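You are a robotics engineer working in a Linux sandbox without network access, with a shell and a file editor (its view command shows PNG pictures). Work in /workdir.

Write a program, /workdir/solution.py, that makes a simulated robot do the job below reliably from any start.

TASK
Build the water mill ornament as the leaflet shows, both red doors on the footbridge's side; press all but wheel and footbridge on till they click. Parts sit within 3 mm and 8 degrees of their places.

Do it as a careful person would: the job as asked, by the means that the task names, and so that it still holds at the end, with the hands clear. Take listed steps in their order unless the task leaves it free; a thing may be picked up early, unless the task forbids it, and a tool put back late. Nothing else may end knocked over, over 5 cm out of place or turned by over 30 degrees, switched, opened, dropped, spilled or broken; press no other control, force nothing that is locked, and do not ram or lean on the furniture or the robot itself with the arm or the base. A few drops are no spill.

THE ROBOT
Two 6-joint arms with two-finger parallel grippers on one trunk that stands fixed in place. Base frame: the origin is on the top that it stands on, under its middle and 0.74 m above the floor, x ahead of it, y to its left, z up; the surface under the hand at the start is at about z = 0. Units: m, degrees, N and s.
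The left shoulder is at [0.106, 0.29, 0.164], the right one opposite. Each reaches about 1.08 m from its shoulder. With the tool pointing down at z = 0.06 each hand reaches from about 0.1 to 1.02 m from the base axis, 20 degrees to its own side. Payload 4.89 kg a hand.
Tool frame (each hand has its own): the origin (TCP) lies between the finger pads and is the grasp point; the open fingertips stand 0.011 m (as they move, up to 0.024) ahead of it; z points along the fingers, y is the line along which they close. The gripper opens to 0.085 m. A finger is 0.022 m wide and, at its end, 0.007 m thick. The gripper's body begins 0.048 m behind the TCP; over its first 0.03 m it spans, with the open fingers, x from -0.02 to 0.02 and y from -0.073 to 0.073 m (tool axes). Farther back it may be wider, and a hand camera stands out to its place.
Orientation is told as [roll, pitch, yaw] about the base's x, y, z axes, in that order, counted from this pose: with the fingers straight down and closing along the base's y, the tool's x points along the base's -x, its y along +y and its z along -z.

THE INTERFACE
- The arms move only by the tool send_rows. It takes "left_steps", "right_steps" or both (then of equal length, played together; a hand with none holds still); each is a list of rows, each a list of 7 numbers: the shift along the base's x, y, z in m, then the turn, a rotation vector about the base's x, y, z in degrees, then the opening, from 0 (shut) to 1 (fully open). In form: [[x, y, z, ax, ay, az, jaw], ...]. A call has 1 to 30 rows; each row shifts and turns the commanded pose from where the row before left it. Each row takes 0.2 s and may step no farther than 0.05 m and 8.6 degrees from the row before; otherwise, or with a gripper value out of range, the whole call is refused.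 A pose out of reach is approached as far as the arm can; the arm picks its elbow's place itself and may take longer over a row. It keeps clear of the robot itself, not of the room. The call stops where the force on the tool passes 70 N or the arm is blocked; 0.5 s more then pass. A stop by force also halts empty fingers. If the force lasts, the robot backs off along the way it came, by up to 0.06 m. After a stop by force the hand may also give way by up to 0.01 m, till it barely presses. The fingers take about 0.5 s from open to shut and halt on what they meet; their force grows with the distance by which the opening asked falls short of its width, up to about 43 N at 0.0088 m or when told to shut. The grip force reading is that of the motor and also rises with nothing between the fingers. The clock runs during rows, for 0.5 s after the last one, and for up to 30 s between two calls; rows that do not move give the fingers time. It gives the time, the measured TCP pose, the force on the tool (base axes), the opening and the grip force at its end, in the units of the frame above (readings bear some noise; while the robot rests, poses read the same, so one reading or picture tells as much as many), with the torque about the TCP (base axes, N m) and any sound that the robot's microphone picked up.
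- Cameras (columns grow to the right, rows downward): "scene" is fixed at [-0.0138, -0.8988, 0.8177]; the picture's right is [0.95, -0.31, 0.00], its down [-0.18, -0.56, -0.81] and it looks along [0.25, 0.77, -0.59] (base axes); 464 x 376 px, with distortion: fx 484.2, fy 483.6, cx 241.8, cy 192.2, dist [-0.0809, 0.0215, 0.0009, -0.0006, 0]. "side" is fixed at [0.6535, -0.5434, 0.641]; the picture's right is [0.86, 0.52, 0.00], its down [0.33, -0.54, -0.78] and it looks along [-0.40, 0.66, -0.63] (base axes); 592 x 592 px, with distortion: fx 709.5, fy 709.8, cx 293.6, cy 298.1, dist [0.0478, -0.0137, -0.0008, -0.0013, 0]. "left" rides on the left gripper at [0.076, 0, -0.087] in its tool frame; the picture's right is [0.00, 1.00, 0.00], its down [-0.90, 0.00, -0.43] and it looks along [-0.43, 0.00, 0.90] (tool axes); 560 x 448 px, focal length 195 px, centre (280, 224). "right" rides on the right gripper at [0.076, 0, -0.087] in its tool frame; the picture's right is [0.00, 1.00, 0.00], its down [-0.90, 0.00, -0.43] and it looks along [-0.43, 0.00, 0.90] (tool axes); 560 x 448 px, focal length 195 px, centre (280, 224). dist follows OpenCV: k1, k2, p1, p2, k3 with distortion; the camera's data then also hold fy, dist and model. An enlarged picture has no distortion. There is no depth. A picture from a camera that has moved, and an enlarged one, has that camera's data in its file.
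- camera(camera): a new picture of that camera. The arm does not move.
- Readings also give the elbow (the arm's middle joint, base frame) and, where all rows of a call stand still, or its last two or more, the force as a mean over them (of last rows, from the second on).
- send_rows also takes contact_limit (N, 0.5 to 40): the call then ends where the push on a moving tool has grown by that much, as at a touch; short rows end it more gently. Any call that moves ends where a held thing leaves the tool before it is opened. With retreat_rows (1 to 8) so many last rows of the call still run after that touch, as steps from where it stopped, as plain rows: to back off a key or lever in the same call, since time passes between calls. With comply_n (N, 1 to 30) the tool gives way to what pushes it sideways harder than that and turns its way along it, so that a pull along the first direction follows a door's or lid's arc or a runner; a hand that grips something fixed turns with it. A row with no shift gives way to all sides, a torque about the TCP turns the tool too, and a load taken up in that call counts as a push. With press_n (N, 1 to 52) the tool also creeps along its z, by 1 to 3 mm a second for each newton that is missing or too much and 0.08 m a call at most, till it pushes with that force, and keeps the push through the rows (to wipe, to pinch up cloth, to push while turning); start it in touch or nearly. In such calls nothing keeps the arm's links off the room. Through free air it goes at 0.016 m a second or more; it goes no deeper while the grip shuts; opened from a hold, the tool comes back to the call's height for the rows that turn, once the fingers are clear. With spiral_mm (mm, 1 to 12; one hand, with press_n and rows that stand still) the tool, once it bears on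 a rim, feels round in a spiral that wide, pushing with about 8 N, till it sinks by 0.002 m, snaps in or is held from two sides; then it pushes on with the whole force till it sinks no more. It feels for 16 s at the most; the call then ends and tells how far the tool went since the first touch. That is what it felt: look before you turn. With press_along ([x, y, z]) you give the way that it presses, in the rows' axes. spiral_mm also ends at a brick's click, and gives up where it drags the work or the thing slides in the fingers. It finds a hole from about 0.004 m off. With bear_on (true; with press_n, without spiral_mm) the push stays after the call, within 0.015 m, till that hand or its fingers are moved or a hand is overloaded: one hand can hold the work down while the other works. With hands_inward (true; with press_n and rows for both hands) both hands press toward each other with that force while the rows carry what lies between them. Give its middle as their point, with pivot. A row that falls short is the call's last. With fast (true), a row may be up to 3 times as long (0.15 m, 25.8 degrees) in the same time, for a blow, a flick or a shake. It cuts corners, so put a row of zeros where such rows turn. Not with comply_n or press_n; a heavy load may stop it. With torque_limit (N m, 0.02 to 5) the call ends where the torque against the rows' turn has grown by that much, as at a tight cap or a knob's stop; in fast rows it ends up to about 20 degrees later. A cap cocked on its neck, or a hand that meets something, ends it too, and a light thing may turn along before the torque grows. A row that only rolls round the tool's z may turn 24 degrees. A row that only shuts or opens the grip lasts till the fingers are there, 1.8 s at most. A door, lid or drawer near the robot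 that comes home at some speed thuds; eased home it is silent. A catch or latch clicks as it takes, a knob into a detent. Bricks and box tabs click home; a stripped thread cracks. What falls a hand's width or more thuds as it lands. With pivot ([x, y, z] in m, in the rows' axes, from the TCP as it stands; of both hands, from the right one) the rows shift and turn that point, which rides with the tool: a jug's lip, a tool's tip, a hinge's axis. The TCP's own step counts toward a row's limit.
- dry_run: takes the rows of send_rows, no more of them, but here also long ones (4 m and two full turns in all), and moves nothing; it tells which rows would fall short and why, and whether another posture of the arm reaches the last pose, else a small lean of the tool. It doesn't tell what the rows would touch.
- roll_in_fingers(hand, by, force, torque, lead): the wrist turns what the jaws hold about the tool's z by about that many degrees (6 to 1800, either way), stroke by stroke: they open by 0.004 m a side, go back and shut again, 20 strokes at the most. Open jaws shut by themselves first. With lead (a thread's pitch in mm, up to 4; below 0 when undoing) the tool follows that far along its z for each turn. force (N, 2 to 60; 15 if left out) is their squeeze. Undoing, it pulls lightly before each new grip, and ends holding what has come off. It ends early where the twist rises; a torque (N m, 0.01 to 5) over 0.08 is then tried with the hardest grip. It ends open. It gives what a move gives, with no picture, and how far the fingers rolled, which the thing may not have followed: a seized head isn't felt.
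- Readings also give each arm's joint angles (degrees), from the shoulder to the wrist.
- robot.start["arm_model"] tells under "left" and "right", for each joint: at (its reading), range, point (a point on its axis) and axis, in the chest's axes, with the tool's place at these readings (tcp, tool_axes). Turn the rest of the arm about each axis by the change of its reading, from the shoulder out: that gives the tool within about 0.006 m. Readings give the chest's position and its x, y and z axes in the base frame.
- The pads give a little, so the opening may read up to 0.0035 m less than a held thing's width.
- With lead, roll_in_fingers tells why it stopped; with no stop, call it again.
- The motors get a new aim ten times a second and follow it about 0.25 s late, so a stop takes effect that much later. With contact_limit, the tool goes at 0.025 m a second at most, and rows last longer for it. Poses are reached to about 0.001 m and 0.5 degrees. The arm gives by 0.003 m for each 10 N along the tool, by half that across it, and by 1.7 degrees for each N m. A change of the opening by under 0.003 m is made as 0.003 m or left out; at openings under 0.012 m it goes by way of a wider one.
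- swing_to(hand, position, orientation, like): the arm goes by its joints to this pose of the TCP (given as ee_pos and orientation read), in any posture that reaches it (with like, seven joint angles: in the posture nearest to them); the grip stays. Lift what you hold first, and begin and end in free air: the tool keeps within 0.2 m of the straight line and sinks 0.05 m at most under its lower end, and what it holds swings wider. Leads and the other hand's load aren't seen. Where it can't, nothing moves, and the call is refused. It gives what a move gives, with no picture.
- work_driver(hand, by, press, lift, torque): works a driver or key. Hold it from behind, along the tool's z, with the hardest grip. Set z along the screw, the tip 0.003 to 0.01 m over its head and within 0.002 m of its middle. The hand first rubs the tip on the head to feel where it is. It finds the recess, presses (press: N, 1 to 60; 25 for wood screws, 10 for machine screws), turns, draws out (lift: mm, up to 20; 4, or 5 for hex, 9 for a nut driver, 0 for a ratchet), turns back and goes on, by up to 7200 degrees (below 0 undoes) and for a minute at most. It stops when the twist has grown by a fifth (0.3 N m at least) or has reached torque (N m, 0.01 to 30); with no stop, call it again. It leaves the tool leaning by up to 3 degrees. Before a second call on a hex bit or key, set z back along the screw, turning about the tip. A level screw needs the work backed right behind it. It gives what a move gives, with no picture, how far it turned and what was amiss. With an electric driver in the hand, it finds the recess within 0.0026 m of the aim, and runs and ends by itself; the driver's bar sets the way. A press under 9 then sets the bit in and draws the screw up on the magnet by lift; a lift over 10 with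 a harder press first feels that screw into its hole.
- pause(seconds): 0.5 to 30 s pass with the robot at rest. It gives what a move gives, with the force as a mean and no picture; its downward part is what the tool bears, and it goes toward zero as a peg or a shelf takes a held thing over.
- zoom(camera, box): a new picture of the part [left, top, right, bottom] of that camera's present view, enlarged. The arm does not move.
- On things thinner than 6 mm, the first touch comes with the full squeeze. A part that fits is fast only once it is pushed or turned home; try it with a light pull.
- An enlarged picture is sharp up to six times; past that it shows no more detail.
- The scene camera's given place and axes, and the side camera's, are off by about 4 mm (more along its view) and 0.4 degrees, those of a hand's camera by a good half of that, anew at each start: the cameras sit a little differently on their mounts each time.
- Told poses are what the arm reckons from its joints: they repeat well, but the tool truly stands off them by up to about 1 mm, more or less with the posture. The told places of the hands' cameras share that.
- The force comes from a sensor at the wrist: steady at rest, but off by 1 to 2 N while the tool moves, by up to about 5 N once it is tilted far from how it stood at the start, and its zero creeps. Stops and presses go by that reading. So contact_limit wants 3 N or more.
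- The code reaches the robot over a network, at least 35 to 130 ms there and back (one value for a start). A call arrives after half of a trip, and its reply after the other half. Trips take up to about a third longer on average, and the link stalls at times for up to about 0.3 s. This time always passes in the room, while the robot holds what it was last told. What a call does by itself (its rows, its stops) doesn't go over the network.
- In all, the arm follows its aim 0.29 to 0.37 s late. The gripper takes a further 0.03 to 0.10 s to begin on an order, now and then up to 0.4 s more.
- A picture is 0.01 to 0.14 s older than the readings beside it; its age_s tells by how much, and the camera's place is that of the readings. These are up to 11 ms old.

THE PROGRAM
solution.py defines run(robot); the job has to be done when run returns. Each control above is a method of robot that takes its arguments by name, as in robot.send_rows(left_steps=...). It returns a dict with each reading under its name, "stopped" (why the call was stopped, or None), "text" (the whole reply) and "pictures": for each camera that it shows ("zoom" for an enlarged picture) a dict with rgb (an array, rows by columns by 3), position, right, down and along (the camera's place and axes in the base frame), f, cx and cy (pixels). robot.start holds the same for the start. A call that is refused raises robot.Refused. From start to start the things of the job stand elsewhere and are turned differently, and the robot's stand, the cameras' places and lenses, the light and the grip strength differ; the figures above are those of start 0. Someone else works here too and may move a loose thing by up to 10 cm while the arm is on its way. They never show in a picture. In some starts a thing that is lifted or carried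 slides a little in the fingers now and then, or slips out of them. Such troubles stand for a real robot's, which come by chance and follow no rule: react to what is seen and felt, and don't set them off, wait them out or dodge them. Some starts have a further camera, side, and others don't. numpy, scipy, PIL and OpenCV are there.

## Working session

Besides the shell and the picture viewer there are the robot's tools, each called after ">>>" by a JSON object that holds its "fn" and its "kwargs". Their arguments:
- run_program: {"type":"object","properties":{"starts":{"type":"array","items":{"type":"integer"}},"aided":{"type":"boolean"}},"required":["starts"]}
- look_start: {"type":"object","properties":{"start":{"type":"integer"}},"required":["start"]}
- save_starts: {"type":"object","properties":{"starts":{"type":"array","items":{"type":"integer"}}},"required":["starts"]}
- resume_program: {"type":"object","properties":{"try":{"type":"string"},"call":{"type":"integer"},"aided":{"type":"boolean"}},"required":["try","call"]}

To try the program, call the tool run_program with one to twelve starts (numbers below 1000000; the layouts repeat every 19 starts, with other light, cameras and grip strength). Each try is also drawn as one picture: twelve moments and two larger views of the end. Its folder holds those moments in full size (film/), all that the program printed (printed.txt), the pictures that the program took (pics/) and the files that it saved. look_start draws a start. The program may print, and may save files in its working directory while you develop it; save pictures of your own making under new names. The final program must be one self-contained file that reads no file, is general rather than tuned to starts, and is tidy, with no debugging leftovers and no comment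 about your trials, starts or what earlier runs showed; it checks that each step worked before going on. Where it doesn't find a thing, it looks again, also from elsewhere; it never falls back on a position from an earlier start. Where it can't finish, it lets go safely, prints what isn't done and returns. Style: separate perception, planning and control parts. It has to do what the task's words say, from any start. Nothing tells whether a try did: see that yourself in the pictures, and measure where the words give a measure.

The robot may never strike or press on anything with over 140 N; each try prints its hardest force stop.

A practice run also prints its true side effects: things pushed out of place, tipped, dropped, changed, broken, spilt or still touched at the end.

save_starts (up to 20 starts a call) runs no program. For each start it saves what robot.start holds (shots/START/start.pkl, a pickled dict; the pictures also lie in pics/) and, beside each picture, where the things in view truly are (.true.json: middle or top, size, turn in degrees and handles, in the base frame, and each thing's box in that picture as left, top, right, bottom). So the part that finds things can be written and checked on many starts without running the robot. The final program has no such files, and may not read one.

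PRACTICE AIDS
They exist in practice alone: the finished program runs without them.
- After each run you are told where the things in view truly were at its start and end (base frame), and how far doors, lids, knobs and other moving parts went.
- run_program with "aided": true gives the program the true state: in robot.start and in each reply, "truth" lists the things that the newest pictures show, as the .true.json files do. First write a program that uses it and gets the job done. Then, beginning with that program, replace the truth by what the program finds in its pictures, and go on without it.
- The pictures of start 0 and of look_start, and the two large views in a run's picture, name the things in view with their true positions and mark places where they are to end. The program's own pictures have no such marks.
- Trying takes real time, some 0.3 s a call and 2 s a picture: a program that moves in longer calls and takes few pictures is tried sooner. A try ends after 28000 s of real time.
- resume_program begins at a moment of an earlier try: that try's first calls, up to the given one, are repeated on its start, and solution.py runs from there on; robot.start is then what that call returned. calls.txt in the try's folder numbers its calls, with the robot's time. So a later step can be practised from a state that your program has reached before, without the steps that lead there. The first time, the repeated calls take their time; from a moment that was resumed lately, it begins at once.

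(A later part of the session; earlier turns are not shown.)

```bash
cd /workdir; cat src/00_head.py src/10_geometry.py src/20_model.py src/25_gripper.py
```

```text
"""Builds the water mill ornament: model, perception, planning, control, and the job itself."""

import collections
import copy
import dataclasses
import functools
import itertools

import cv2
import numpy as np
from scipy import ndimage
from scipy.linalg import block_diag
from scipy.spatial import ConvexHull
from scipy.spatial.distance import cdist
from scipy.spatial.transform import Rotation


class Setback(Exception):
    """A step did not go as planned."""

# ---------------------------------------------------------------------------
# Geometry
# ---------------------------------------------------------------------------

MM = 0.001
EX, EY, EZ = np.eye(3)
SWATCHES = 1200

Edges = collections.namedtuple("Edges", "points tangents normal_a normal_b soft weights")
Swatches = collections.namedtuple("Swatches", "points normals paints area")


def first(items):
    return items[0]


def unit(v):
    return np.asarray(v, float) / max(np.linalg.norm(v), 1e-12)


def turn(axis, degrees):
    return Rotation.from_rotvec(unit(axis) * np.radians(degrees)).as_matrix()


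def angle_between(a, b):
    return float(np.degrees(np.arccos(np.clip(unit(a) @ unit(b), -1.0, 1.0))))


def heading(v):
    return float(np.degrees(np.arctan2(v[1], v[0])))


def swing(a, b):
    """The smallest rotation that takes direction a to direction b."""
    axis = np.cross(a, b)
    return turn(axis if axis.any() else np.cross(a, np.roll(a, 1)), angle_between(a, b))


class Pose:
    """A rigid placement: x -> R x + p."""

    def __init__(self, p=(0.0, 0.0, 0.0), R=None):
        self.p = np.array(p, float)
        self.R = np.eye(3) if R is None else np.array(R, float)

    def __matmul__(self, other):
        return Pose(self.R @ other.p + self.p, self.R @ other.R)

    def __call__(self, points):
        return np.asarray(points, float) @ self.R.T + self.p

    def inverse(self):
        return Pose(-self.R.T @ self.p, self.R.T)

    def shifted(self, by):
        return Pose(self.p + by, self.R)

    def backed(self, distance):
        """The same pose, drawn back along its own z."""
        return self.shifted(-distance * self.R[:, 2])

    def turned(self, R, about):
        return Pose(R @ (self.p - about) + about, R @ self.R)

    def gap(self, other):
        """Distance and angle (degrees) to another pose."""
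        angle = Rotation.from_matrix(self.R.T @ other.R).magnitude()
        return float(np.linalg.norm(self.p - other.p)), float(np.degrees(angle))


class Solid:
    """A convex body. `paint` names its colour; edges that bend by less than `smooth` degrees show only in outline."""

    def __init__(self, corners_mm, paint=None, smooth=0, drawn=True):
        self.corners = np.array(corners_mm, float) * MM
        self.paint, self.drawn = paint, drawn
        hull = ConvexHull(self.corners)
        self.triangles, self.normals = self.corners[hull.simplices], hull.equations[:, :3]
        face = (np.abs(hull.equations[:, None] - hull.equations[None]).max(2) < 1e-6).argmax(1)
        self.planes = hull.equations[np.unique(face)]
        self.edges = []
        for a, neighbours in enumerate(hull.neighbors):
            for b in neighbours:
                if a < b and face[a] != face[b]:
                    ends = self.corners[np.intersect1d(hull.simplices[a], hull.simplices[b])]
                    soft = angle_between(self.normals[a], self.normals[b]) < smooth
                    self.edges.append((*ends, self.normals[a], self.normals[b], soft))


def box(x, y, z, paint=None, **options):
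    return Solid(list(itertools.product(x, y, z)), paint, **options)


def ring(radius, z, centre=(0.0, 0.0), sides=24):
    a = np.arange(sides) * 2 * np.pi / sides
    radius = radius * 2 / (1 + np.cos(np.pi / sides))
    return np.c_[centre[0] + radius * np.cos(a), centre[1] + radius * np.sin(a), np.full(sides, z)]


def lathe(profile, paint=None, centre=(0.0, 0.0), sides=24, axes=(0, 1, 2), drawn=True):
    """A turned body from (radius, height) pairs; `axes` lays it along another axis."""
    corners = np.vstack([ring(r, z, centre, sides) for r, z in profile])
    return Solid(corners[:, list(axes)], paint, smooth=23, drawn=drawn)


def outline(corners_mm, normal=None):
    """A closed line on a surface; without a normal it runs round the z axis."""
    corners = np.array(corners_mm, float) * MM
    lines = []
    for a, b in zip(corners, np.roll(corners, -1, 0)):
        facing = unit((a + b) * [1, 1, 0] if normal is None else normal)
        lines.append((a, b, facing, facing, False))
    return lines


def points_along(a, b, spacing):
    count = max(1, round(np.linalg.norm(b - a) / spacing))
    return a + (b - a) * (np.arange(count)[:, None] + 0.5) / count


def chain(places, spacing=0.03):
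    return np.vstack([points_along(a, b, spacing) for a, b in zip(places, places[1:])] + [places])


class Shape:
    """Solids and painted lines, with sample points on their edges and faces."""

    def __init__(self, solids, lines=(), spacing=2.0):
        self.solids, self.lines, self.spacing = list(solids), list(lines), spacing * MM
        self.corners = np.vstack([s.corners for s in self.solids])
        self.low, self.high = self.corners.min(0), self.corners.max(0)
        self.middle, self.radius = (self.low + self.high) / 2, np.linalg.norm(self.high - self.low) / 2
        self.planes = np.vstack([s.planes for s in self.solids])
        self.paints = sorted({s.paint for s in self.solids if s.paint})
        self.firsts = np.cumsum([0] + [len(s.planes) for s in self.solids[:-1]])

    def edges(self):
        """Samples along everything that can show as an edge in a picture."""
        rows = []
        for a, b, na, nb, soft in [e for s in self.solids if s.drawn for e in s.edges] + self.lines:
            points = points_along(a, b, self.spacing)
            weight = min(1.0, 2 * np.linalg.norm(b - a) / len(points) / self.spacing)
            rows += [(point, unit(b - a), na, nb, soft, weight) for point in points]
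        return Edges(*map(np.array, zip(*rows)))

    def swatches(self):
        """Samples spread evenly over the faces, each standing for the same area."""
        triangles = np.vstack([s.triangles for s in self.solids])
        normals = np.vstack([s.normals for s in self.solids])
        paints = np.array([s.paint for s in self.solids for _ in s.normals])
        sides = triangles[:, 1:] - triangles[:, :1]
        areas = np.cumsum(np.linalg.norm(np.cross(sides[:, 0], sides[:, 1]), axis=1) / 2)
        steps = np.arange(SWATCHES) + 0.5
        index = np.searchsorted(areas, steps / SWATCHES * areas[-1])
        shares = steps[:, None] * [0.7548777, 0.5698403] % 1
        shares = np.where(shares.sum(1, keepdims=True) > 1, 1 - shares, shares)
        points = triangles[index, 0] + (shares[..., None] * sides[index]).sum(1)
        return Swatches(points, normals[index], paints[index], areas[-1] / SWATCHES)

    def skin(self):
        """Samples that stand for the body when its distance to another is measured."""
        samples = [points_along(a, b, 1.5 * self.spacing) for s in self.solids for a, b, *_ in s.edges]
        samples = np.vstack(samples + [self.corners])
        return samples[np.unique(np.rint(samples / (0.6 * self.spacing)), axis=0, return_index=True)[1]]

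    def distances(self, points):
        """How far each point (in the shape's frame) is from it, at least; negative inside."""
        return np.maximum.reduceat(points @ self.planes[:, :3].T + self.planes[:, 3], self.firsts, axis=1).min(1)

    def distance(self, points, limit):
        """The least distance of any of the points, if it is under the limit."""
        near = ((points > self.low - limit) & (points < self.high + limit)).all(1)
        return float(self.distances(points[near]).min(initial=limit))

    def hides(self, points, eye):
        """Which points are hidden from the eye by this shape (all in its own frame)."""
        hidden, sight = np.zeros(len(points), bool), eye - points
        centre = eye - self.middle
        near = centre @ centre - (sight @ centre) ** 2 / (sight ** 2).sum(1) < self.radius ** 2
        height = points[near] @ self.planes[:, :3].T + self.planes[:, 3] + 0.1 * MM
        rate = sight[near] @ self.planes[:, :3].T
        crossing = -height / np.where(np.abs(rate) < 1e-12, 1e-12, rate)
        enters = np.maximum.reduceat(np.where(rate < 0, crossing, 0.0), self.firsts, axis=1)
        leaves = np.minimum.reduceat(np.where(rate >= 0, crossing, 1.0), self.firsts, axis=1)
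        hidden[near] = (np.maximum(enters, 0.0) < np.minimum(leaves, 1.0)).any(1)
        return hidden

    def edges_seen_from(self, eye):
        """Indices of the edge samples that an eye (in the shape's frame) can see."""
        sight = eye - self.edges.points
        sight /= np.linalg.norm(sight, axis=1)[:, None]
        a, b = (sight * self.edges.normal_a).sum(1), (sight * self.edges.normal_b).sum(1)
        shown = np.flatnonzero(np.where(self.edges.soft, a * b < 0, np.maximum(a, b) > 0.12))
        return shown[~self.hides(self.edges.points[shown], eye)]


def separation(shape, pose, bodies, limit):
    """How far a shape stays from (shape, pose) bodies, up to the limit."""
    least = limit
    for other, other_pose in bodies:
        into = other_pose.inverse() @ pose
        if np.linalg.norm(into(shape.middle) - other.middle) < shape.radius + other.radius + limit:
            least = min(least, other.distance(into(shape.skin), limit), shape.distance(into.inverse()(other.skin), limit))
    return least


def clearance(shape, pose, bodies, limit):
    """The same, with the table top among the bodies."""
    return min(pose(shape.corners)[:, 2].min(), separation(shape, pose, bodies, limit))
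# ---------------------------------------------------------------------------
# Model of the kit (millimetres; every part stands on z = 0 as it is built in)
# ---------------------------------------------------------------------------

ROCK_TOP = 18.0
ROCK_OUTLINE = [(-131.0, 17.9), (-124.4, 39.0), (-97.8, 55.2), (-58.8, 62.0), (-19.4, 64.7), (16.0, 66.0),
                (55.5, 63.7), (92.5, 54.2), (116.8, 37.4), (127.3, 17.8), (128.5, -1.8), (124.9, -21.1),
                (116.1, -41.3), (94.3, -59.2), (55.8, -68.5), (17.5, -69.1), (-22.4, -68.3), (-58.7, -66.8),
                (-99.6, -60.2), (-123.8, -42.6), (-128.5, -21.5)]
STREAM_BANKS = [((24.6, 57.8), (48.5, 52.4)), ((17.0, 23.4), (41.8, 22.1)), ((21.8, -14.1), (46.6, -14.9)),
                ((19.2, -40.0), (44.2, -38.9)), ((24.5, -63.1), (48.5, -57.6))]
RIPPLE = [(35.4, 52.6), (30.5, 22.7), (35.4, -14.4), (32.9, -57.9)]
MILL, BEARINGS, NOZZLE, CHIMNEY = (-32.0, 18.0), (30.0, 18.0), (72.0, 22.0), (-16.0, 0.0)
GREEN_PEG, RED_PEG, BRIDGE_PEGS = (-102.0, 2.0), (102.0, -16.0), ((9.0, -42.0), (57.0, -42.0))
LEAVES = [[(-2, 21), (-14.5, 40), (-16, 50), (-14.5, 56.5), (-7, 49), (1, 21)],
          [(-2, 21), (-10.3, 56), (-7, 70), (-3, 63), (1, 21)],
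          [(-2, 21), (-4.2, 64), (1, 78), (4.8, 67), (2, 21)],
          [(0, 21), (4, 61), (9.5, 66), (11, 60), (9.5, 47), (2, 21)],
          [(1, 21), (4.5, 42), (10.5, 49), (16.7, 52), (17, 44), (13, 33)]]


def spigot(centre, bottom, top, paint):
    steps = ((21.45, bottom), (21.45, top - 1.5), (19.95, top))
    return Solid([(centre[0] + a * h, centre[1] + b * h, z) for a in (-1, 1) for b in (-1, 1) for h, z in steps], paint)


def hollow():
    """The opening underneath that takes a spigot."""
    return outline([(-21.8, -21.8, 0), (21.8, -21.8, 0), (21.8, 21.8, 0), (-21.8, 21.8, 0)], -EZ)


def peg(centre, radius, bottom, top):
    return lathe([(radius, bottom), (radius, top - 1), (radius - 1, top)], None, centre, sides=16)


def fork(centre, inner, bottom, notch, top, paint):
    """Two notched posts that take the wheel's axle."""
    solids = []
    for side in (-1, 1):
        ys = (centre[1] + side * inner, centre[1] + side * (inner + 5))
        solids.append(box((centre[0] - 9, centre[0] + 9), ys, (bottom, notch), paint))
        prong = ((3.6, notch), (9, notch), (9, top), (5.8, top), (3.6, top - 4))
        solids += [Solid([(centre[0] + s * x, y, z) for y in ys for x, z in prong], paint) for s in (-1, 1)]
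    return solids


def socket_lines(radius, groove):
    """The groove round a push-on foot and the hole under it, which counts threefold as it tells the ends apart."""
    return outline(ring(radius, groove - 0.5)) + outline(ring(radius, groove)) + 3 * outline(ring(3.3, 0), -EZ)


def base_shape():
    flat = lambda points, z=ROCK_TOP: np.c_[points, np.full(len(points), z)]
    left, right = np.array(STREAM_BANKS).transpose(1, 0, 2)
    solids = [Solid(np.vstack([flat(np.multiply(ROCK_OUTLINE, 1.012), 0), flat(ROCK_OUTLINE)]), "rock", smooth=180)]
    for a, b in zip(STREAM_BANKS, STREAM_BANKS[1:]):
        solids.append(Solid(np.vstack([flat(a + b, ROCK_TOP - 1), flat(a + b, ROCK_TOP + 0.12)]), "water", drawn=False))
    solids += [spigot(MILL, ROCK_TOP, 24, "grey"), peg(NOZZLE, 3, ROCK_TOP, 26)]
    solids += [peg(p, 3, ROCK_TOP, 27) for p in (GREEN_PEG, RED_PEG)] + [peg(p, 2.5, ROCK_TOP, 27) for p in BRIDGE_PEGS]
    solids += fork(BEARINGS, 12.5, ROCK_TOP, 48.8, 58, "rock") + [box((69, 75), (55, 75), (6, 12), drawn=False)]
    ripple = np.vstack([flat(RIPPLE) + 1.2 * EX, flat(RIPPLE)[::-1] - 1.2 * EX])
    lines = [flat(np.vstack([left, right[::-1]])), ripple]
    return Shape(solids, [piece for line in lines for piece in outline(line, EZ)])


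def storey_shape(height, paint):
    door = box((-7, 7), (-25.12, -24), (0, 24), "door", drawn=False)
    walls = box((-25, 25), (-25, 25), (0, height), paint)
    return Shape([walls, spigot((0, 0), height, height + 5, paint), door], hollow())


def roof_shape():
    gables = [(x, y, z) for x in (-26, 26) for y, z in ((-31, 8), (31, 8), (0, 34))]
    return Shape([box((-26, 26), (-27, 27), (0, 8), "red"), Solid(gables, "red"),
                  box((-24, -8), (-8, 8), (26, 35), "grey"), peg(CHIMNEY, 3, 35, 42)], hollow())


def wheel_shape():
    """Its origin is the middle of the axle, which lies along y."""
    across = (0, 2, 1)
    solids = [lathe([(28, 7 * s), (28, 9 * s)], "brown", sides=32, axes=across) for s in (-1, 1)]
    solids += [lathe([(26.5, -7), (26.5, 7)], "brown", axes=across, drawn=False),
               lathe([(5.5, -11.7), (5.5, 11.7)], "brown", sides=16, axes=across, drawn=False),
               lathe([(2.4, -21), (3, -20.4), (3, 20.4), (2.4, 21)], "brown", sides=16, axes=across)]
    return Shape(solids, [line for s in (-1, 1) for line in outline(ring(20, 9 * s, sides=32)[:, across], s * EY)])


def bridge_shape():
    solids = [box((-31.9, 31.9), (-12.9, 12.9), (0, 4.5), "ochre")]
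    for ys in ((-12.9, -10.6), (10.6, 12.9)):
        solids.append(box((-31.9, 31.9), ys, (15.1, 18.4), "ochre"))
        solids += [box((x - 1.8, x + 1.8), ys, (4.5, 15.1), "ochre") for x in range(-30, 31, 15)]
    return Shape(solids, [line for x in (-24, 24) for line in outline(ring(3.5, 4.5, (x, 0), 16), EZ)])


def air_stone_shape():
    return Shape([lathe([(6.5, 0), (7, 0.5), (7, 21), (6, 22)], "blue")], socket_lines(7, 9), spacing=1.2)


def pot_shape():
    solids = [lathe([(6.2, 0), (6.8, 0.6), (6.8, 18)], "orange"), lathe([(6.8, 18), (7.5, 19), (7.5, 21.9)], "orange"),
              lathe([(4.9, 21.8), (4.9, 22.02)])]
    return Shape(solids, socket_lines(6.8, 9), spacing=1.2)


def plant_shape(paint):
    leaves = [Solid([(x, y, z) for x, z in leaf for y in (-1.2, 1.2)], paint, drawn=False) for leaf in LEAVES]
    foot = lathe([(9, 0), (9.5, 0.5), (9.5, 17), (3, 21)], paint)
    return Shape([foot] + leaves, socket_lines(9.5, 11), spacing=1.2)


def turns(axis, count):
    return tuple(turn(axis, 360 * k / count) for k in range(count))


# A box in a part whose two faces across `axis` take the pads; `cost` tells against it.
Pinch = collections.namedtuple("Pinch", "axis x y z cost", defaults=[0.0])
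# Where the fingertips bear when they press a part home, how far apart, and their headings.
Push = collections.namedtuple("Push", "point opening headings")


@dataclasses.dataclass(eq=False)
class Part:
    name: str
    shape: Shape
    seat: tuple = (0, 0, 0)
    lead: float = 0.0             # how far it slides onto its peg
    pinches: tuple = ()
    push: Push = None             # None for the parts that do not click
    axle: np.ndarray = None       # the axis about which the gripped piece is round
    same: tuple = turns(EZ, 1)    # turns that make no difference once it is built in
    alike: tuple = turns(EZ, 1)   # turns that do, but look much the same
    leafy: bool = False
    twist: float = 0.0            # its turn on the seat

    @property
    def spins(self):
        """Turns about the axle, where they change nothing."""
        return turns(EZ, 1) if self.axle is None or self.leafy else turns(self.axle, 12)

    def rests(self):
        """The attitudes in which it can lie on a flat top, the upright one first."""
        corners, downs = self.shape.corners - self.shape.swatches.points.mean(0), []
        for *down, offset in sorted(ConvexHull(corners).equations, key=lambda face: (face[2] > -0.999, -face[3])):
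            nudged = np.array([swing(EZ, down) @ spin @ turn(EX, 12) @ EZ for spin in turns(EZ, 12)])
            steady = (corners @ nudged.T).max(0).min() > -offset - 0.1 * MM
            twins = [a @ b @ c @ down for a in self.same for b in self.alike for c in self.spins]
            if steady and not any(angle_between(twin, known) < 25 for twin in twins for known in downs):
                downs.append(down)
        return [swing(down, -EZ) for down in downs]

    def attitudes(self):
        """The rests, and those that only look like them."""
        found = []
        for rest, same, alike in itertools.product(self.rests, self.same, self.alike):
            if all(angle_between(spin @ (rest @ same @ alike)[2], known[2]) > 25 for known in found for spin in self.spins):
                found.append(rest @ same @ alike)
        return found


def storey(name, height, paint, level, lead):
    pinches = tuple(Pinch(axis, (-25, 25), (-25, 25), (0, height)) for axis in (0, 1))
    return Part(name, storey_shape(height, paint), (*MILL, level), lead, pinches,
                Push((0, 0, height + 5), 0, range(0, 360, 90)), alike=turns(EZ, 4))


def stub(name, shape, seat, lead, radius):
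    pinches = (Pinch(0, (-radius, radius), (0, 0), (1, 22)), Pinch(2, (-5, 5), (-5, 5), (0, 22), 2.0))
    return Part(name, shape, seat, lead, pinches, Push((0, 0, 22), 0, range(0, 360, 30)),
                axle=EZ, same=turns(EZ, 12), alike=turns(EX, 2))


def plant(name, paint, place):
    pinches = (Pinch(0, (-9.5, 9.5), (0, 0), (1, 17)), Pinch(1, (0, 0), (-9.5, 9.5), (1, 17)))
    return Part(name, plant_shape(paint), (*place, ROCK_TOP), 9, pinches, Push((0, 0, 19.2), 12, (0, 180)),
                axle=EZ, same=turns(EZ, 2), leafy=True, twist=8.5)


BASE = Part("base", base_shape(), pinches=tuple(Pinch(0, (21, 39), y, (24, 58)) for y in ((0.5, 5.5), (30.5, 35.5))))
WHEEL_REST = Part("wheel rest", Shape([box((-30, 30), (-28, 28), (0, 5), "wood")] + fork((0, 0), 13, 5, 35, 44, None)))
WHEEL_ON_REST = Pose((0, 0, 38 * MM))
WHEEL = Part("wheel", wheel_shape(), (*BEARINGS, 51.8), 9,
             (Pinch(1, (-14, 14), (-9, 9), (11, 27)), Pinch(0, (-28, 28), (-9, 9), (0, 0), 3.0)),
             axle=EY, same=turns(EZ, 2))

# In the leaflet's order. Seated, the storeys have the base's own axes, so both doors face the footbridge.
STEPS = [
    stub("air stone", air_stone_shape(), (*NOZZLE, ROCK_TOP), 8, 7.0),
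    WHEEL,
    storey("stone storey", 40, "grey", ROCK_TOP, 6),
    storey("timbered storey", 34, "cream", 58, 5),
    Part("roof", roof_shape(), (*MILL, 92), 5,
         (Pinch(0, (-26, 26), (-14, 14), (0, 22)), Pinch(1, (-26, 26), (-31, 31), (8, 8), 3.0)),
         Push((4, 0, 34), 0, (90, 270)), alike=turns(EZ, 2)),
    stub("chimney pot", pot_shape(), (*np.add(MILL, CHIMNEY), 127), 7, 7.3),
    Part("footbridge", bridge_shape(), (*np.mean(BRIDGE_PEGS, 0), ROCK_TOP), 9,
         (Pinch(1, (-32, 32), (-13, 13), (0, 18.6)), Pinch(0, (-32, 32), (-13, 13), (0, 18.4), 1.5)), same=turns(EZ, 2)),
    plant("green plant", "green", GREEN_PEG),
    plant("red plant", "crimson", RED_PEG),
]

BOARD = Shape([box((-300, 300), (-145, 145), (0, 9), "board")], spacing=4.0)
BOARD_TOP = BOARD.high[2]
LEAFLET = Shape([Solid([(x, y, z) for x in (-212, 212) for y, z in ((0, 0), (0, 4), (120, 267), (195, 0))])], spacing=6.0)
# The corner of the room, from the board's middle: the wall behind the leaflet, its window sill and the wall on the left.
WALLS = Shape([box((375, 500), (-900, 800), (0, 1000)), box((315, 400), (-900, 250), (400, 445)),
               box((-900, 500), (640, 800), (0, 1000))], spacing=30.0)
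TRUNK = Shape([box((-200, 62), (-60, 60), (0, 700))], spacing=8.0)
def fingertip(opening):
    """How far the fingertips stand ahead of the TCP."""
    return float(np.sqrt(0.0571 ** 2 - (opening / 2 - 0.005) ** 2) - 0.0325)


@functools.lru_cache(maxsize=None)
def gripper_solids(opening_mm):
    """Pads, finger backs, linkage, body and the box on it, in the tool's frame."""
    half, tip = opening_mm / 2, fingertip(opening_mm * MM) / MM
    knee_y, knee_z = np.interp(half, (0, 25, 42.7), (63, 68, 69)), np.interp(half, (0, 25, 42.7), (-66, -77, -88))
    solids = []
    for s in (-1, 1):
        pad = [(half, tip), (half + 7.4, tip), (half, tip - 37.5), (half + 7.4, tip - 37.5)]
        back = [(half + 7, tip - 7), (half + 13.2, tip - 10), (half + 7, tip - 40), (half + 14.5, tip - 40)]
        outer = [(half + 10, tip - 38), (half + 30, tip - 45), (half + 34, tip - 52), (knee_y, knee_z),
                 (knee_y - 4, knee_z - 5), (30, -95)]
        inner = [(half, tip - 40), (half + 12, tip - 38), (half + 14, tip - 46), (7, -84), (20, -84)]
        for profile, width in ((pad, 11), (back, 8), (outer, 14), (inner, 18)):
            solids.append(Solid([(x, s * y, z) for x in (-width, width) for y, z in profile]))
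    palm = [(x, s * y, z) for x in (-19, 19) for s in (-1, 1) for y, z in ((17, -45), (41, -79), (38, -100))]
    return solids + [Solid(palm), lathe([(38, -96), (42, -200)], sides=12), box((-53, -36), (-18, 18), (-118, -82))]


@functools.lru_cache(maxsize=None)
def gripper_shape(opening_mm):
    """What the hand's camera can see of the hand."""
    return Shape(gripper_solids(opening_mm))


@functools.lru_cache(maxsize=None)
def hand_shape(opening_mm):
    """The whole hand, with its camera."""
    camera = [box((62, 97), (-12, 12), (-113, -79)), box((36, 62), (-12, 12), (-125, -96))]
    return Shape(gripper_solids(opening_mm) + camera, spacing=3.0)
```

```bash
cd /workdir; cat src/30_fit.py src/35_anyhow.py
```

```text
# ---------------------------------------------------------------------------
# Perception: pictures and the fitting of shapes to their edges
# ---------------------------------------------------------------------------

# Hues are (log red/green, log blue/green) less those of the board: a range and its width.
PAINTS = {
    "board": ((0.0, 0.0), (0.0, 0.0), 0.035), "table": ((0.27, -0.32), (0.35, -0.41), 0.04),
    "paper": ((0.17, -0.16), (0.22, -0.23), 0.04), "rock": ((0.20, -0.21), (0.225, -0.25), 0.03),
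    "water": ((-0.16, 0.09), (-0.31, 0.14), 0.035), "grey": ((0.13, -0.11), (0.17, -0.18), 0.032),
    "cream": ((0.19, -0.23), (0.22, -0.29), 0.03), "red": ((0.72, -0.22), (1.2, -0.42), 0.09),
    "crimson": ((0.6, -0.07), (1.3, -0.25), 0.08), "brown": ((0.40, -0.22), (0.64, -0.46), 0.06),
    "wood": ((0.39, -0.32), (0.46, -0.46), 0.035), "ochre": ((0.38, -0.46), (0.47, -0.72), 0.04),
    "orange": ((0.58, -0.5), (0.74, -0.84), 0.06), "blue": ((-0.27, 0.2), (-0.48, 0.31), 0.045),
    "green": ((-0.15, -0.4), (-0.45, -1.1), 0.14), "door": ((0.55, -0.11), (1.1, -0.3), 0.1),
}


def blurred(image, size):
    return cv2.GaussianBlur(image, (0, 0), size)


def slopes_of(rgb):
    """Brightness gradients of the three channels, in units of the picture's grain."""
    tone = blurred(np.sqrt(rgb.astype(np.float32) + 4.0), 0.9)
    across, down = cv2.Scharr(tone, cv2.CV_32F, 1, 0), cv2.Scharr(tone, cv2.CV_32F, 0, 1)
    grain = max(float(np.median(np.sqrt((across ** 2 + down ** 2).sum(2)))), 0.4)
    return across / grain, down / grain


def hues_of(rgb):
    tone = np.log(blurred(rgb.astype(np.float32), 1.0) + 6.0)
    return tone[..., ::2] - tone[..., 1:2]


class View:
    """One picture with the pose of its camera and the bodies that may stand in the way."""

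    def __init__(self, picture, tool, mount, tint, screens=()):
        self.rgb = np.asarray(picture["rgb"])
        self.f, self.centre = picture["f"], np.array([picture["cx"], picture["cy"]]) - 0.5
        self.tool, self.camera = tool, tool @ mount
        self.tint, self.screens = tint, list(screens)
        self.slopes, self.hues, self.likenesses = slopes_of(self.rgb), hues_of(self.rgb), {}
        self.glare = cv2.blur(self.rgb[..., :2], (3, 3)).max(2) > 248

    def among(self, bodies):
        """The same view with further bodies in the way."""
        view = copy.copy(self)
        view.screens = self.screens + list(bodies)
        return view

    def pixels(self, points):
        local = self.camera.inverse()(points)
        return local[..., :2] / np.maximum(local[..., 2:], 1e-3) * self.f + self.centre

    def at_height(self, pixels, z):
        """The points at that height which show at these pixels."""
        flat = (np.asarray(pixels) - self.centre) / self.f
        rays = np.concatenate([flat, np.ones_like(flat[..., :1])], -1) @ self.camera.R.T
        return self.camera.p + rays * (z - self.camera.p[2]) / np.minimum(rays[..., 2:], -0.05)

    def inside(self, pixels, margin=0):
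        rows, columns = self.rgb.shape[:2]
        return ((pixels >= margin) & (pixels <= [columns - 1 - margin, rows - 1 - margin])).all(-1)

    def shows(self, points, margin=0):
        shown = self.inside(self.pixels(points), margin)
        shown[shown] = in_sight(points[shown], self.camera.p, self.screens)
        return shown

    def likeness(self, paint):
        """How much each pixel looks like that paint, from 0 to 1. Glare makes any paint look paler."""
        if paint not in self.likenesses:
            start, end, width = map(np.float32, PAINTS[paint])
            offset, span = self.hues - np.float32(self.tint) - start, end - start
            offset -= np.clip(offset @ span / max(span @ span, 1e-9), 0, 1)[..., None] * span
            offset[self.glare & (offset[..., 0] < 0), 0] *= 0.2
            offset[self.glare & (offset[..., 1] > 0), 1] *= 0.2
            self.likenesses[paint] = 1 / (1 + ((offset ** 2).sum(2) / (1.5 * width) ** 2) ** 2)
        return self.likenesses[paint]

    def paint_or_ground(self, paint):
        """From 1 where a pixel looks like that paint to -1 where it looks like the board or the table."""
        return self.likeness(paint) - np.maximum(self.likeness("board"), self.likeness("table"))


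def in_sight(points, eye, screens):
    free = np.ones(len(points), bool)
    for shape, pose in screens:
        back = pose.inverse()
        free[free] = ~shape.hides(back(points[free]), back(eye))
    return free


def sample(image, pixels):
    pixels = np.asarray(pixels, np.float32)
    return cv2.remap(image, pixels[..., 0], pixels[..., 1], cv2.INTER_LINEAR, borderMode=cv2.BORDER_REPLICATE)


class Probes:
    """Short scans across the edges that a shape at a pose should show in one view."""

    def __init__(self, shape, pose, view, reach, skip=1):
        index = shape.edges_seen_from(pose.inverse()(view.camera.p))[::skip]
        points = pose(shape.edges.points[index])
        keep = view.shows(points, margin=4)
        self.index, self.points = index[keep], points[keep]
        self.weights = shape.edges.weights[self.index]
        self.at = view.pixels(self.points)
        along = view.pixels(self.points + 0.1 * MM * shape.edges.tangents[self.index] @ pose.R.T) - self.at
        along /= np.maximum(np.linalg.norm(along, axis=1), 1e-9)[:, None]
        self.normal = np.c_[-along[:, 1], along[:, 0]]
        local = view.camera.inverse()(self.points)
        slant = -(self.normal * local[:, :2]).sum(1) / local[:, 2]
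        self.pull = np.c_[self.normal, slant] @ view.camera.R.T
        self.scale = view.f / local[:, 2]
        self.view = view
        if len(self.index):
            self._scan(reach, along)

    def _scan(self, reach, along):
        half = int(np.clip(np.ceil(reach * np.median(self.scale)), 3, 110))
        steps = np.arange(-half, half + 1)
        grid = self.at[:, None] + steps[None, :, None] * self.normal[:, None]
        across, down = (sample(g, grid) for g in self.view.slopes)
        crossing = across * self.normal[:, None, :1] + down * self.normal[:, None, 1:]
        running = across * along[:, None, :1] + down * along[:, None, 1:]
        slope = np.linalg.norm(crossing, axis=2)
        before, here, after = slope[:, :-2], slope[:, 1:-1], slope[:, 2:]
        clear = np.maximum(here - 1.5 * np.linalg.norm(running, axis=2)[:, 1:-1] - 1.0, 0.0)
        self.strength = np.where((here > before) & (here >= after), clear / (clear + 3.0), 0.0)
        fine = 0.5 * (before - after) / np.minimum(before - 2 * here + after, -1e-6)
        self.offsets = (steps[1:-1] + np.clip(fine, -0.5, 0.5)) / self.scale[:, None]

    def nearest(self, shift, width):
        """Offset and merit of the best picture edge near each probe, once it is moved by `shift`."""
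        width = np.maximum(width, 0.6 / self.scale)[:, None]
        merit = self.strength * np.exp(-0.5 * ((self.offsets - shift[:, None]) / width) ** 2)
        best = merit.argmax(1)[:, None]
        return np.take_along_axis(self.offsets, best, 1)[:, 0], np.take_along_axis(merit, best, 1)[:, 0]

    def scores(self, shifts, width):
        """Summed merit for many trial shifts (trials by probes) at once."""
        spread = max(width * float(np.median(self.scale)), 0.8)
        bell = -0.5 * (np.arange(-int(3 * spread), int(3 * spread) + 1)[None] / spread) ** 2
        table = np.exp(ndimage.grey_dilation(np.log(self.strength + 1e-4), structure=bell, mode="constant", cval=-9))
        table = np.pad(table - 0.5 * table.mean(1, keepdims=True), ((0, 0), (1, 1)))
        column = np.rint(shifts * self.scale).astype(int) + table.shape[1] // 2
        return table[np.arange(len(table)), np.clip(column, 0, table.shape[1] - 1)] @ self.weights

    def rates(self, pivot):
        """How each probe's edge moves with a shift of the shape and a turn about the pivot."""
        return np.c_[self.pull, np.cross(self.points - pivot, self.pull)]


def paint_match(shape, pose, view, shifts=np.zeros((1, 3)), skip=1):
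    """For each paint of a shape (rows) and each shift: the area that shows in that paint less the area
    that should and does not. Also the area that should."""
    swatches, eye = shape.swatches, pose.inverse()(view.camera.p)
    sight = eye - swatches.points
    areas = (sight * swatches.normals).sum(1) / np.linalg.norm(sight, axis=1) * swatches.area * skip
    index = np.flatnonzero(areas > 0)[::skip]
    index = index[~shape.hides(swatches.points[index], eye)]
    index = index[view.shows(pose(swatches.points[index]))]
    slides = view.pixels(pose(shape.middle) + shifts) - view.pixels(pose(shape.middle))
    evidence, area = np.zeros((len(shape.paints), len(shifts))), np.zeros(len(shape.paints))
    for row, paint in enumerate(shape.paints):
        own = index[swatches.paints[index] == paint]
        if len(own):
            pixels = view.pixels(pose(swatches.points[own]))[None] + slides[:, None]
            evidence[row], area[row] = (2 * sample(view.likeness(paint), pixels) - 1) @ areas[own], areas[own].sum()
    return evidence, area


def paint_tally(shape, pose, views):
    """Evidence and area of each paint, summed over the views."""
    matches = [paint_match(shape, pose, view) for view in views]
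    return sum(evidence[:, 0] for evidence, _ in matches), sum(area for _, area in matches)


def agreement(shape, pose, views):
    """From 1 where the shape shows wholly in its own paints to -1 where it does not at all."""
    evidence, area = paint_tally(shape, pose, views)
    return evidence.sum() / (area.sum() + 20 * MM ** 2)


def moved(pose, twist, pivot):
    return pose.turned(Rotation.from_rotvec(twist[3:]).as_matrix(), pivot).shifted(twist[:3])


def freedom(shift_mm, turn_degrees, axes=np.eye(3)):
    """How far a pose may be off, along and about the given axes, as a matrix of twists."""
    spread = np.zeros((6, 6))
    spread[:3, :3] = axes * np.multiply(shift_mm, MM)
    spread[3:, 3:] = axes * np.radians(turn_degrees)
    return spread


def search_pose(shape, pose, views, spread):
    """Coarse alignment by trying many poses within the spread."""
    rng = np.random.default_rng(0)
    for shrink in (1.0, 0.4):
        pivot = pose(shape.middle)
        reach = shrink * (np.linalg.norm(spread[:3], 2) + 0.6 * shape.radius * np.linalg.norm(spread[3:], 2))
        probes = [p for p in (Probes(shape, pose, v, 2.5 * reach, skip=2) for v in views) if len(p.index)]
        if not probes:
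            return pose
        rates = [p.rates(pivot) @ spread * shrink for p in probes]
        leaders = np.zeros((1, 6))
        for scatter in (1.0, 0.4, 0.2, 0.1):
            trials = np.vstack([leaders, leaders[rng.integers(len(leaders), size=1200)]
                                + scatter * rng.standard_normal((1200, 6))])
            score = sum(p.scores(trials @ r.T, 0.25 * scatter * reach) for p, r in zip(probes, rates))
            leaders = trials[np.argsort(-score)[:12]]
        pose = moved(pose, spread @ leaders[0] * shrink, pivot)
    return pose


def refine_pose(shape, pose, views, spread, widths=(0.6, 0.35, 0.2, 0.15)):
    """Least-squares alignment to the nearest edges. Returns the pose and the share of edges found."""
    total, share = np.zeros(6), 0.0
    for width in np.multiply(widths, MM):
        pivot = pose(shape.middle)
        probes = [p for p in (Probes(shape, pose, v, 4 * width) for v in views) if len(p.index)]
        if sum(len(p.index) for p in probes) < 12:
            return pose, 0.0
        rates = [p.rates(pivot) @ spread for p in probes]
        weights = np.concatenate([p.weights for p in probes])
        all_rates, step = np.vstack(rates), np.zeros(6)
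        for _ in range(4):
            found = [p.nearest(r @ step, width) for p, r in zip(probes, rates)]
            offsets, merit = (np.concatenate(column) for column in zip(*found))
            trust = weights * merit / (0.3 * MM) ** 2
            step = np.linalg.solve(all_rates.T @ (all_rates * trust[:, None]) + np.eye(6),
                                   all_rates.T @ (trust * offsets) - total)
        total += step
        pose = moved(pose, spread @ step, pivot)
        share = float(weights @ merit / (weights.sum() + 8))
    return pose, share


def pull_of(shape, pose, view, found, share):
    """What the pose found in one view asks of another pose: the probes, their weights and their weighted offsets."""
    probes = Probes(shape, found, view, 1 * MM)
    root = np.sqrt(probes.weights / max(probes.weights.sum(), 1.0) * share * 8) / (0.1 * MM)
    return probes, root[:, None], ((probes.points - pose(shape.edges.points[probes.index])) * probes.pull).sum(1) * root


def best_step(rows, offsets, spread):
    rows = np.vstack(rows) @ spread
    return spread @ np.linalg.solve(rows.T @ rows + np.eye(len(spread)), rows.T @ np.concatenate(offsets))


def fit_pose(shape, pose, views, spread):
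    """The best pose within the spread and the share of edges found. Each of several views may be a little off."""
    pose = search_pose(shape, pose, views, spread)
    if len(views) == 1:
        return refine_pose(shape, pose, views, spread)
    for align, leeway in ((fit_pose, 1.3), (refine_pose, 0.5)):
        seen = [align(shape, pose, [view], freedom((leeway, leeway, 0.01), leeway, view.camera.R)) for view in views]
        pulls, pivot = [pull_of(shape, pose, view, *fit) for view, fit in zip(views, seen)], pose(shape.middle)
        rows = [0.3 * probes.rates(pivot) * root for probes, root, _ in pulls]
        pose = moved(pose, best_step(rows, [0.3 * offsets for _, _, offsets in pulls], spread), pivot)
    return pose, float(np.mean([share for _, share in seen]))


def fit_mount(shape, pose, views, mount, spread):
    """The camera's place on the hand and the shape's pose that make all the views agree."""
    pulls = [pull_of(shape, pose, view, *fit_pose(shape, pose, [view], freedom(3.5, 1.0))) for view in views]
    pivot = pose(shape.middle)
    rows = [np.c_[probes.rates(pivot), -probes.rates(view.camera.p) @ np.kron(np.eye(2), view.tool.R)] * root
            for view, (probes, root, _) in zip(views, pulls)]
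    step = best_step(rows, [offsets for _, _, offsets in pulls], block_diag(spread, freedom(2.0, 0.4)))
    return moved(mount, step[6:], mount.p), moved(pose, step[:6], pivot)
# ---------------------------------------------------------------------------
# Perception: the search for a shape in any attitude
# ---------------------------------------------------------------------------

BEARINGS_ALL_ROUND = Rotation.random(400, 0).apply(EZ)
FLIPS = Rotation.create_group("O")


@functools.lru_cache(maxsize=None)
def aspects(shape):
    """For each bearing all round: some of the edge samples and of the swatches that show from there."""
    rng, swatches, edges, faces = np.random.default_rng(0), shape.swatches, [], []
    draw = lambda index, weights, count: index[np.searchsorted(np.cumsum(weights) / weights.sum(), rng.random(count))]
    for bearing in BEARINGS_ALL_ROUND:
        eye = shape.middle + 0.3 * bearing
        shown = shape.edges_seen_from(eye)
        edges.append(draw(shown, shape.edges.weights[shown], 64))
        shown = np.flatnonzero((swatches.normals @ bearing > 0) & (swatches.paints == shape.solids[0].paint))
        shown = shown[~shape.hides(swatches.points[shown], eye)]
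        faces.append(draw(shown, swatches.normals[shown] @ bearing, 32))
    return np.array(edges), np.array(faces)


def edge_maps(view, blur):
    """For eight directions: how clear an edge runs that way within `blur` pixels, less the clutter round about."""
    (across, down), maps = view.slopes, []
    disc = cv2.getStructuringElement(cv2.MORPH_ELLIPSE, (int(blur) | 1,) * 2)
    for angle in np.arange(8, dtype=np.float32) * np.pi / 8:
        crossing = np.linalg.norm(down * np.cos(angle) - across * np.sin(angle), axis=2)
        running = np.linalg.norm(across * np.cos(angle) + down * np.sin(angle), axis=2)
        clear = np.maximum(crossing - 2 * running - 1.5, 0)
        near = blurred(cv2.dilate(clear / (clear + 4), disc), blur / 2)
        maps.append(near - 0.5 * cv2.blur(near, (int(8 * blur),) * 2))
    return np.array(maps)


def rough_merits(shape, attitudes, middles, view, maps):
    """How well the edges and colours of a view bear out each of many poses."""
    R, (edges, faces) = attitudes.as_matrix(), aspects(shape)
    aspect = (attitudes.inv().apply(view.camera.p - middles) @ BEARINGS_ALL_ROUND.T).argmax(1)
    pixels = lambda points: view.pixels((points - shape.middle) @ R.transpose(0, 2, 1) + middles[:, None])
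    points = shape.edges.points[edges[aspect]]
    at = pixels(points)
    along = pixels(points + MM * shape.edges.tangents[edges[aspect]]) - at
    direction = np.rint(np.arctan2(along[..., 1], along[..., 0]) * 8 / np.pi).astype(int) % 8
    column, row = np.clip(np.rint(at).astype(int), 0, np.subtract(maps.shape[:0:-1], 1)).transpose(2, 0, 1)
    paint = sample(view.paint_or_ground(shape.solids[0].paint), pixels(shape.swatches.points[faces[aspect]]))
    return (maps[direction, row, column] * view.inside(at)).mean(1) + 0.4 * paint.mean(1)


def search_anyhow(shape, middle, views):
    """The best few poses in any attitude with their middle near that point, by many climbs from random starts."""
    rng = np.random.default_rng(0)
    attitudes, middles = Rotation.random(4000, rng), middle + 0.008 * rng.standard_normal((4000, 3))
    for coarseness, climbers in ((0.1, 250), (0.06, 120), (0.04, 60), (0.025, 30)):
        step = coarseness * shape.radius
        maps = [edge_maps(view, step * view.f / np.linalg.norm(middle - view.camera.p)) for view in views]
        merit = lambda *poses: sum(rough_merits(shape, *poses, *pair) for pair in zip(views, maps))
        order = np.argsort(-merit(attitudes, middles))[:climbers]
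        attitudes = Rotation.concatenate([attitudes[order]] + [attitudes[k] * FLIPS for k in order[:2]])
        middles = np.vstack([middles[order], np.repeat(middles[order[:2]], len(FLIPS), 0)])
        count = len(middles)
        for scatter in (1.0, 0.8, 0.6, 0.45, 0.3):
            twists = scatter * rng.standard_normal((16, count, 6)) * (np.arange(16) > 0)[:, None, None]
            twists, index = twists.reshape(-1, 6), np.tile(np.arange(count), 16)
            attitudes = Rotation.from_rotvec(1.6 * coarseness * twists[:, 3:]) * attitudes[index]
            middles = middles[index] + 0.8 * step * twists[:, :3]
            best = merit(attitudes, middles).reshape(16, count).argmax(0) * count + np.arange(count)
            attitudes, middles = attitudes[best], middles[best]
    order = np.argsort(-merit(attitudes, middles))
    return [Pose(at - R @ shape.middle, R) for R, at in zip(attitudes[order].as_matrix(), middles[order])]
```

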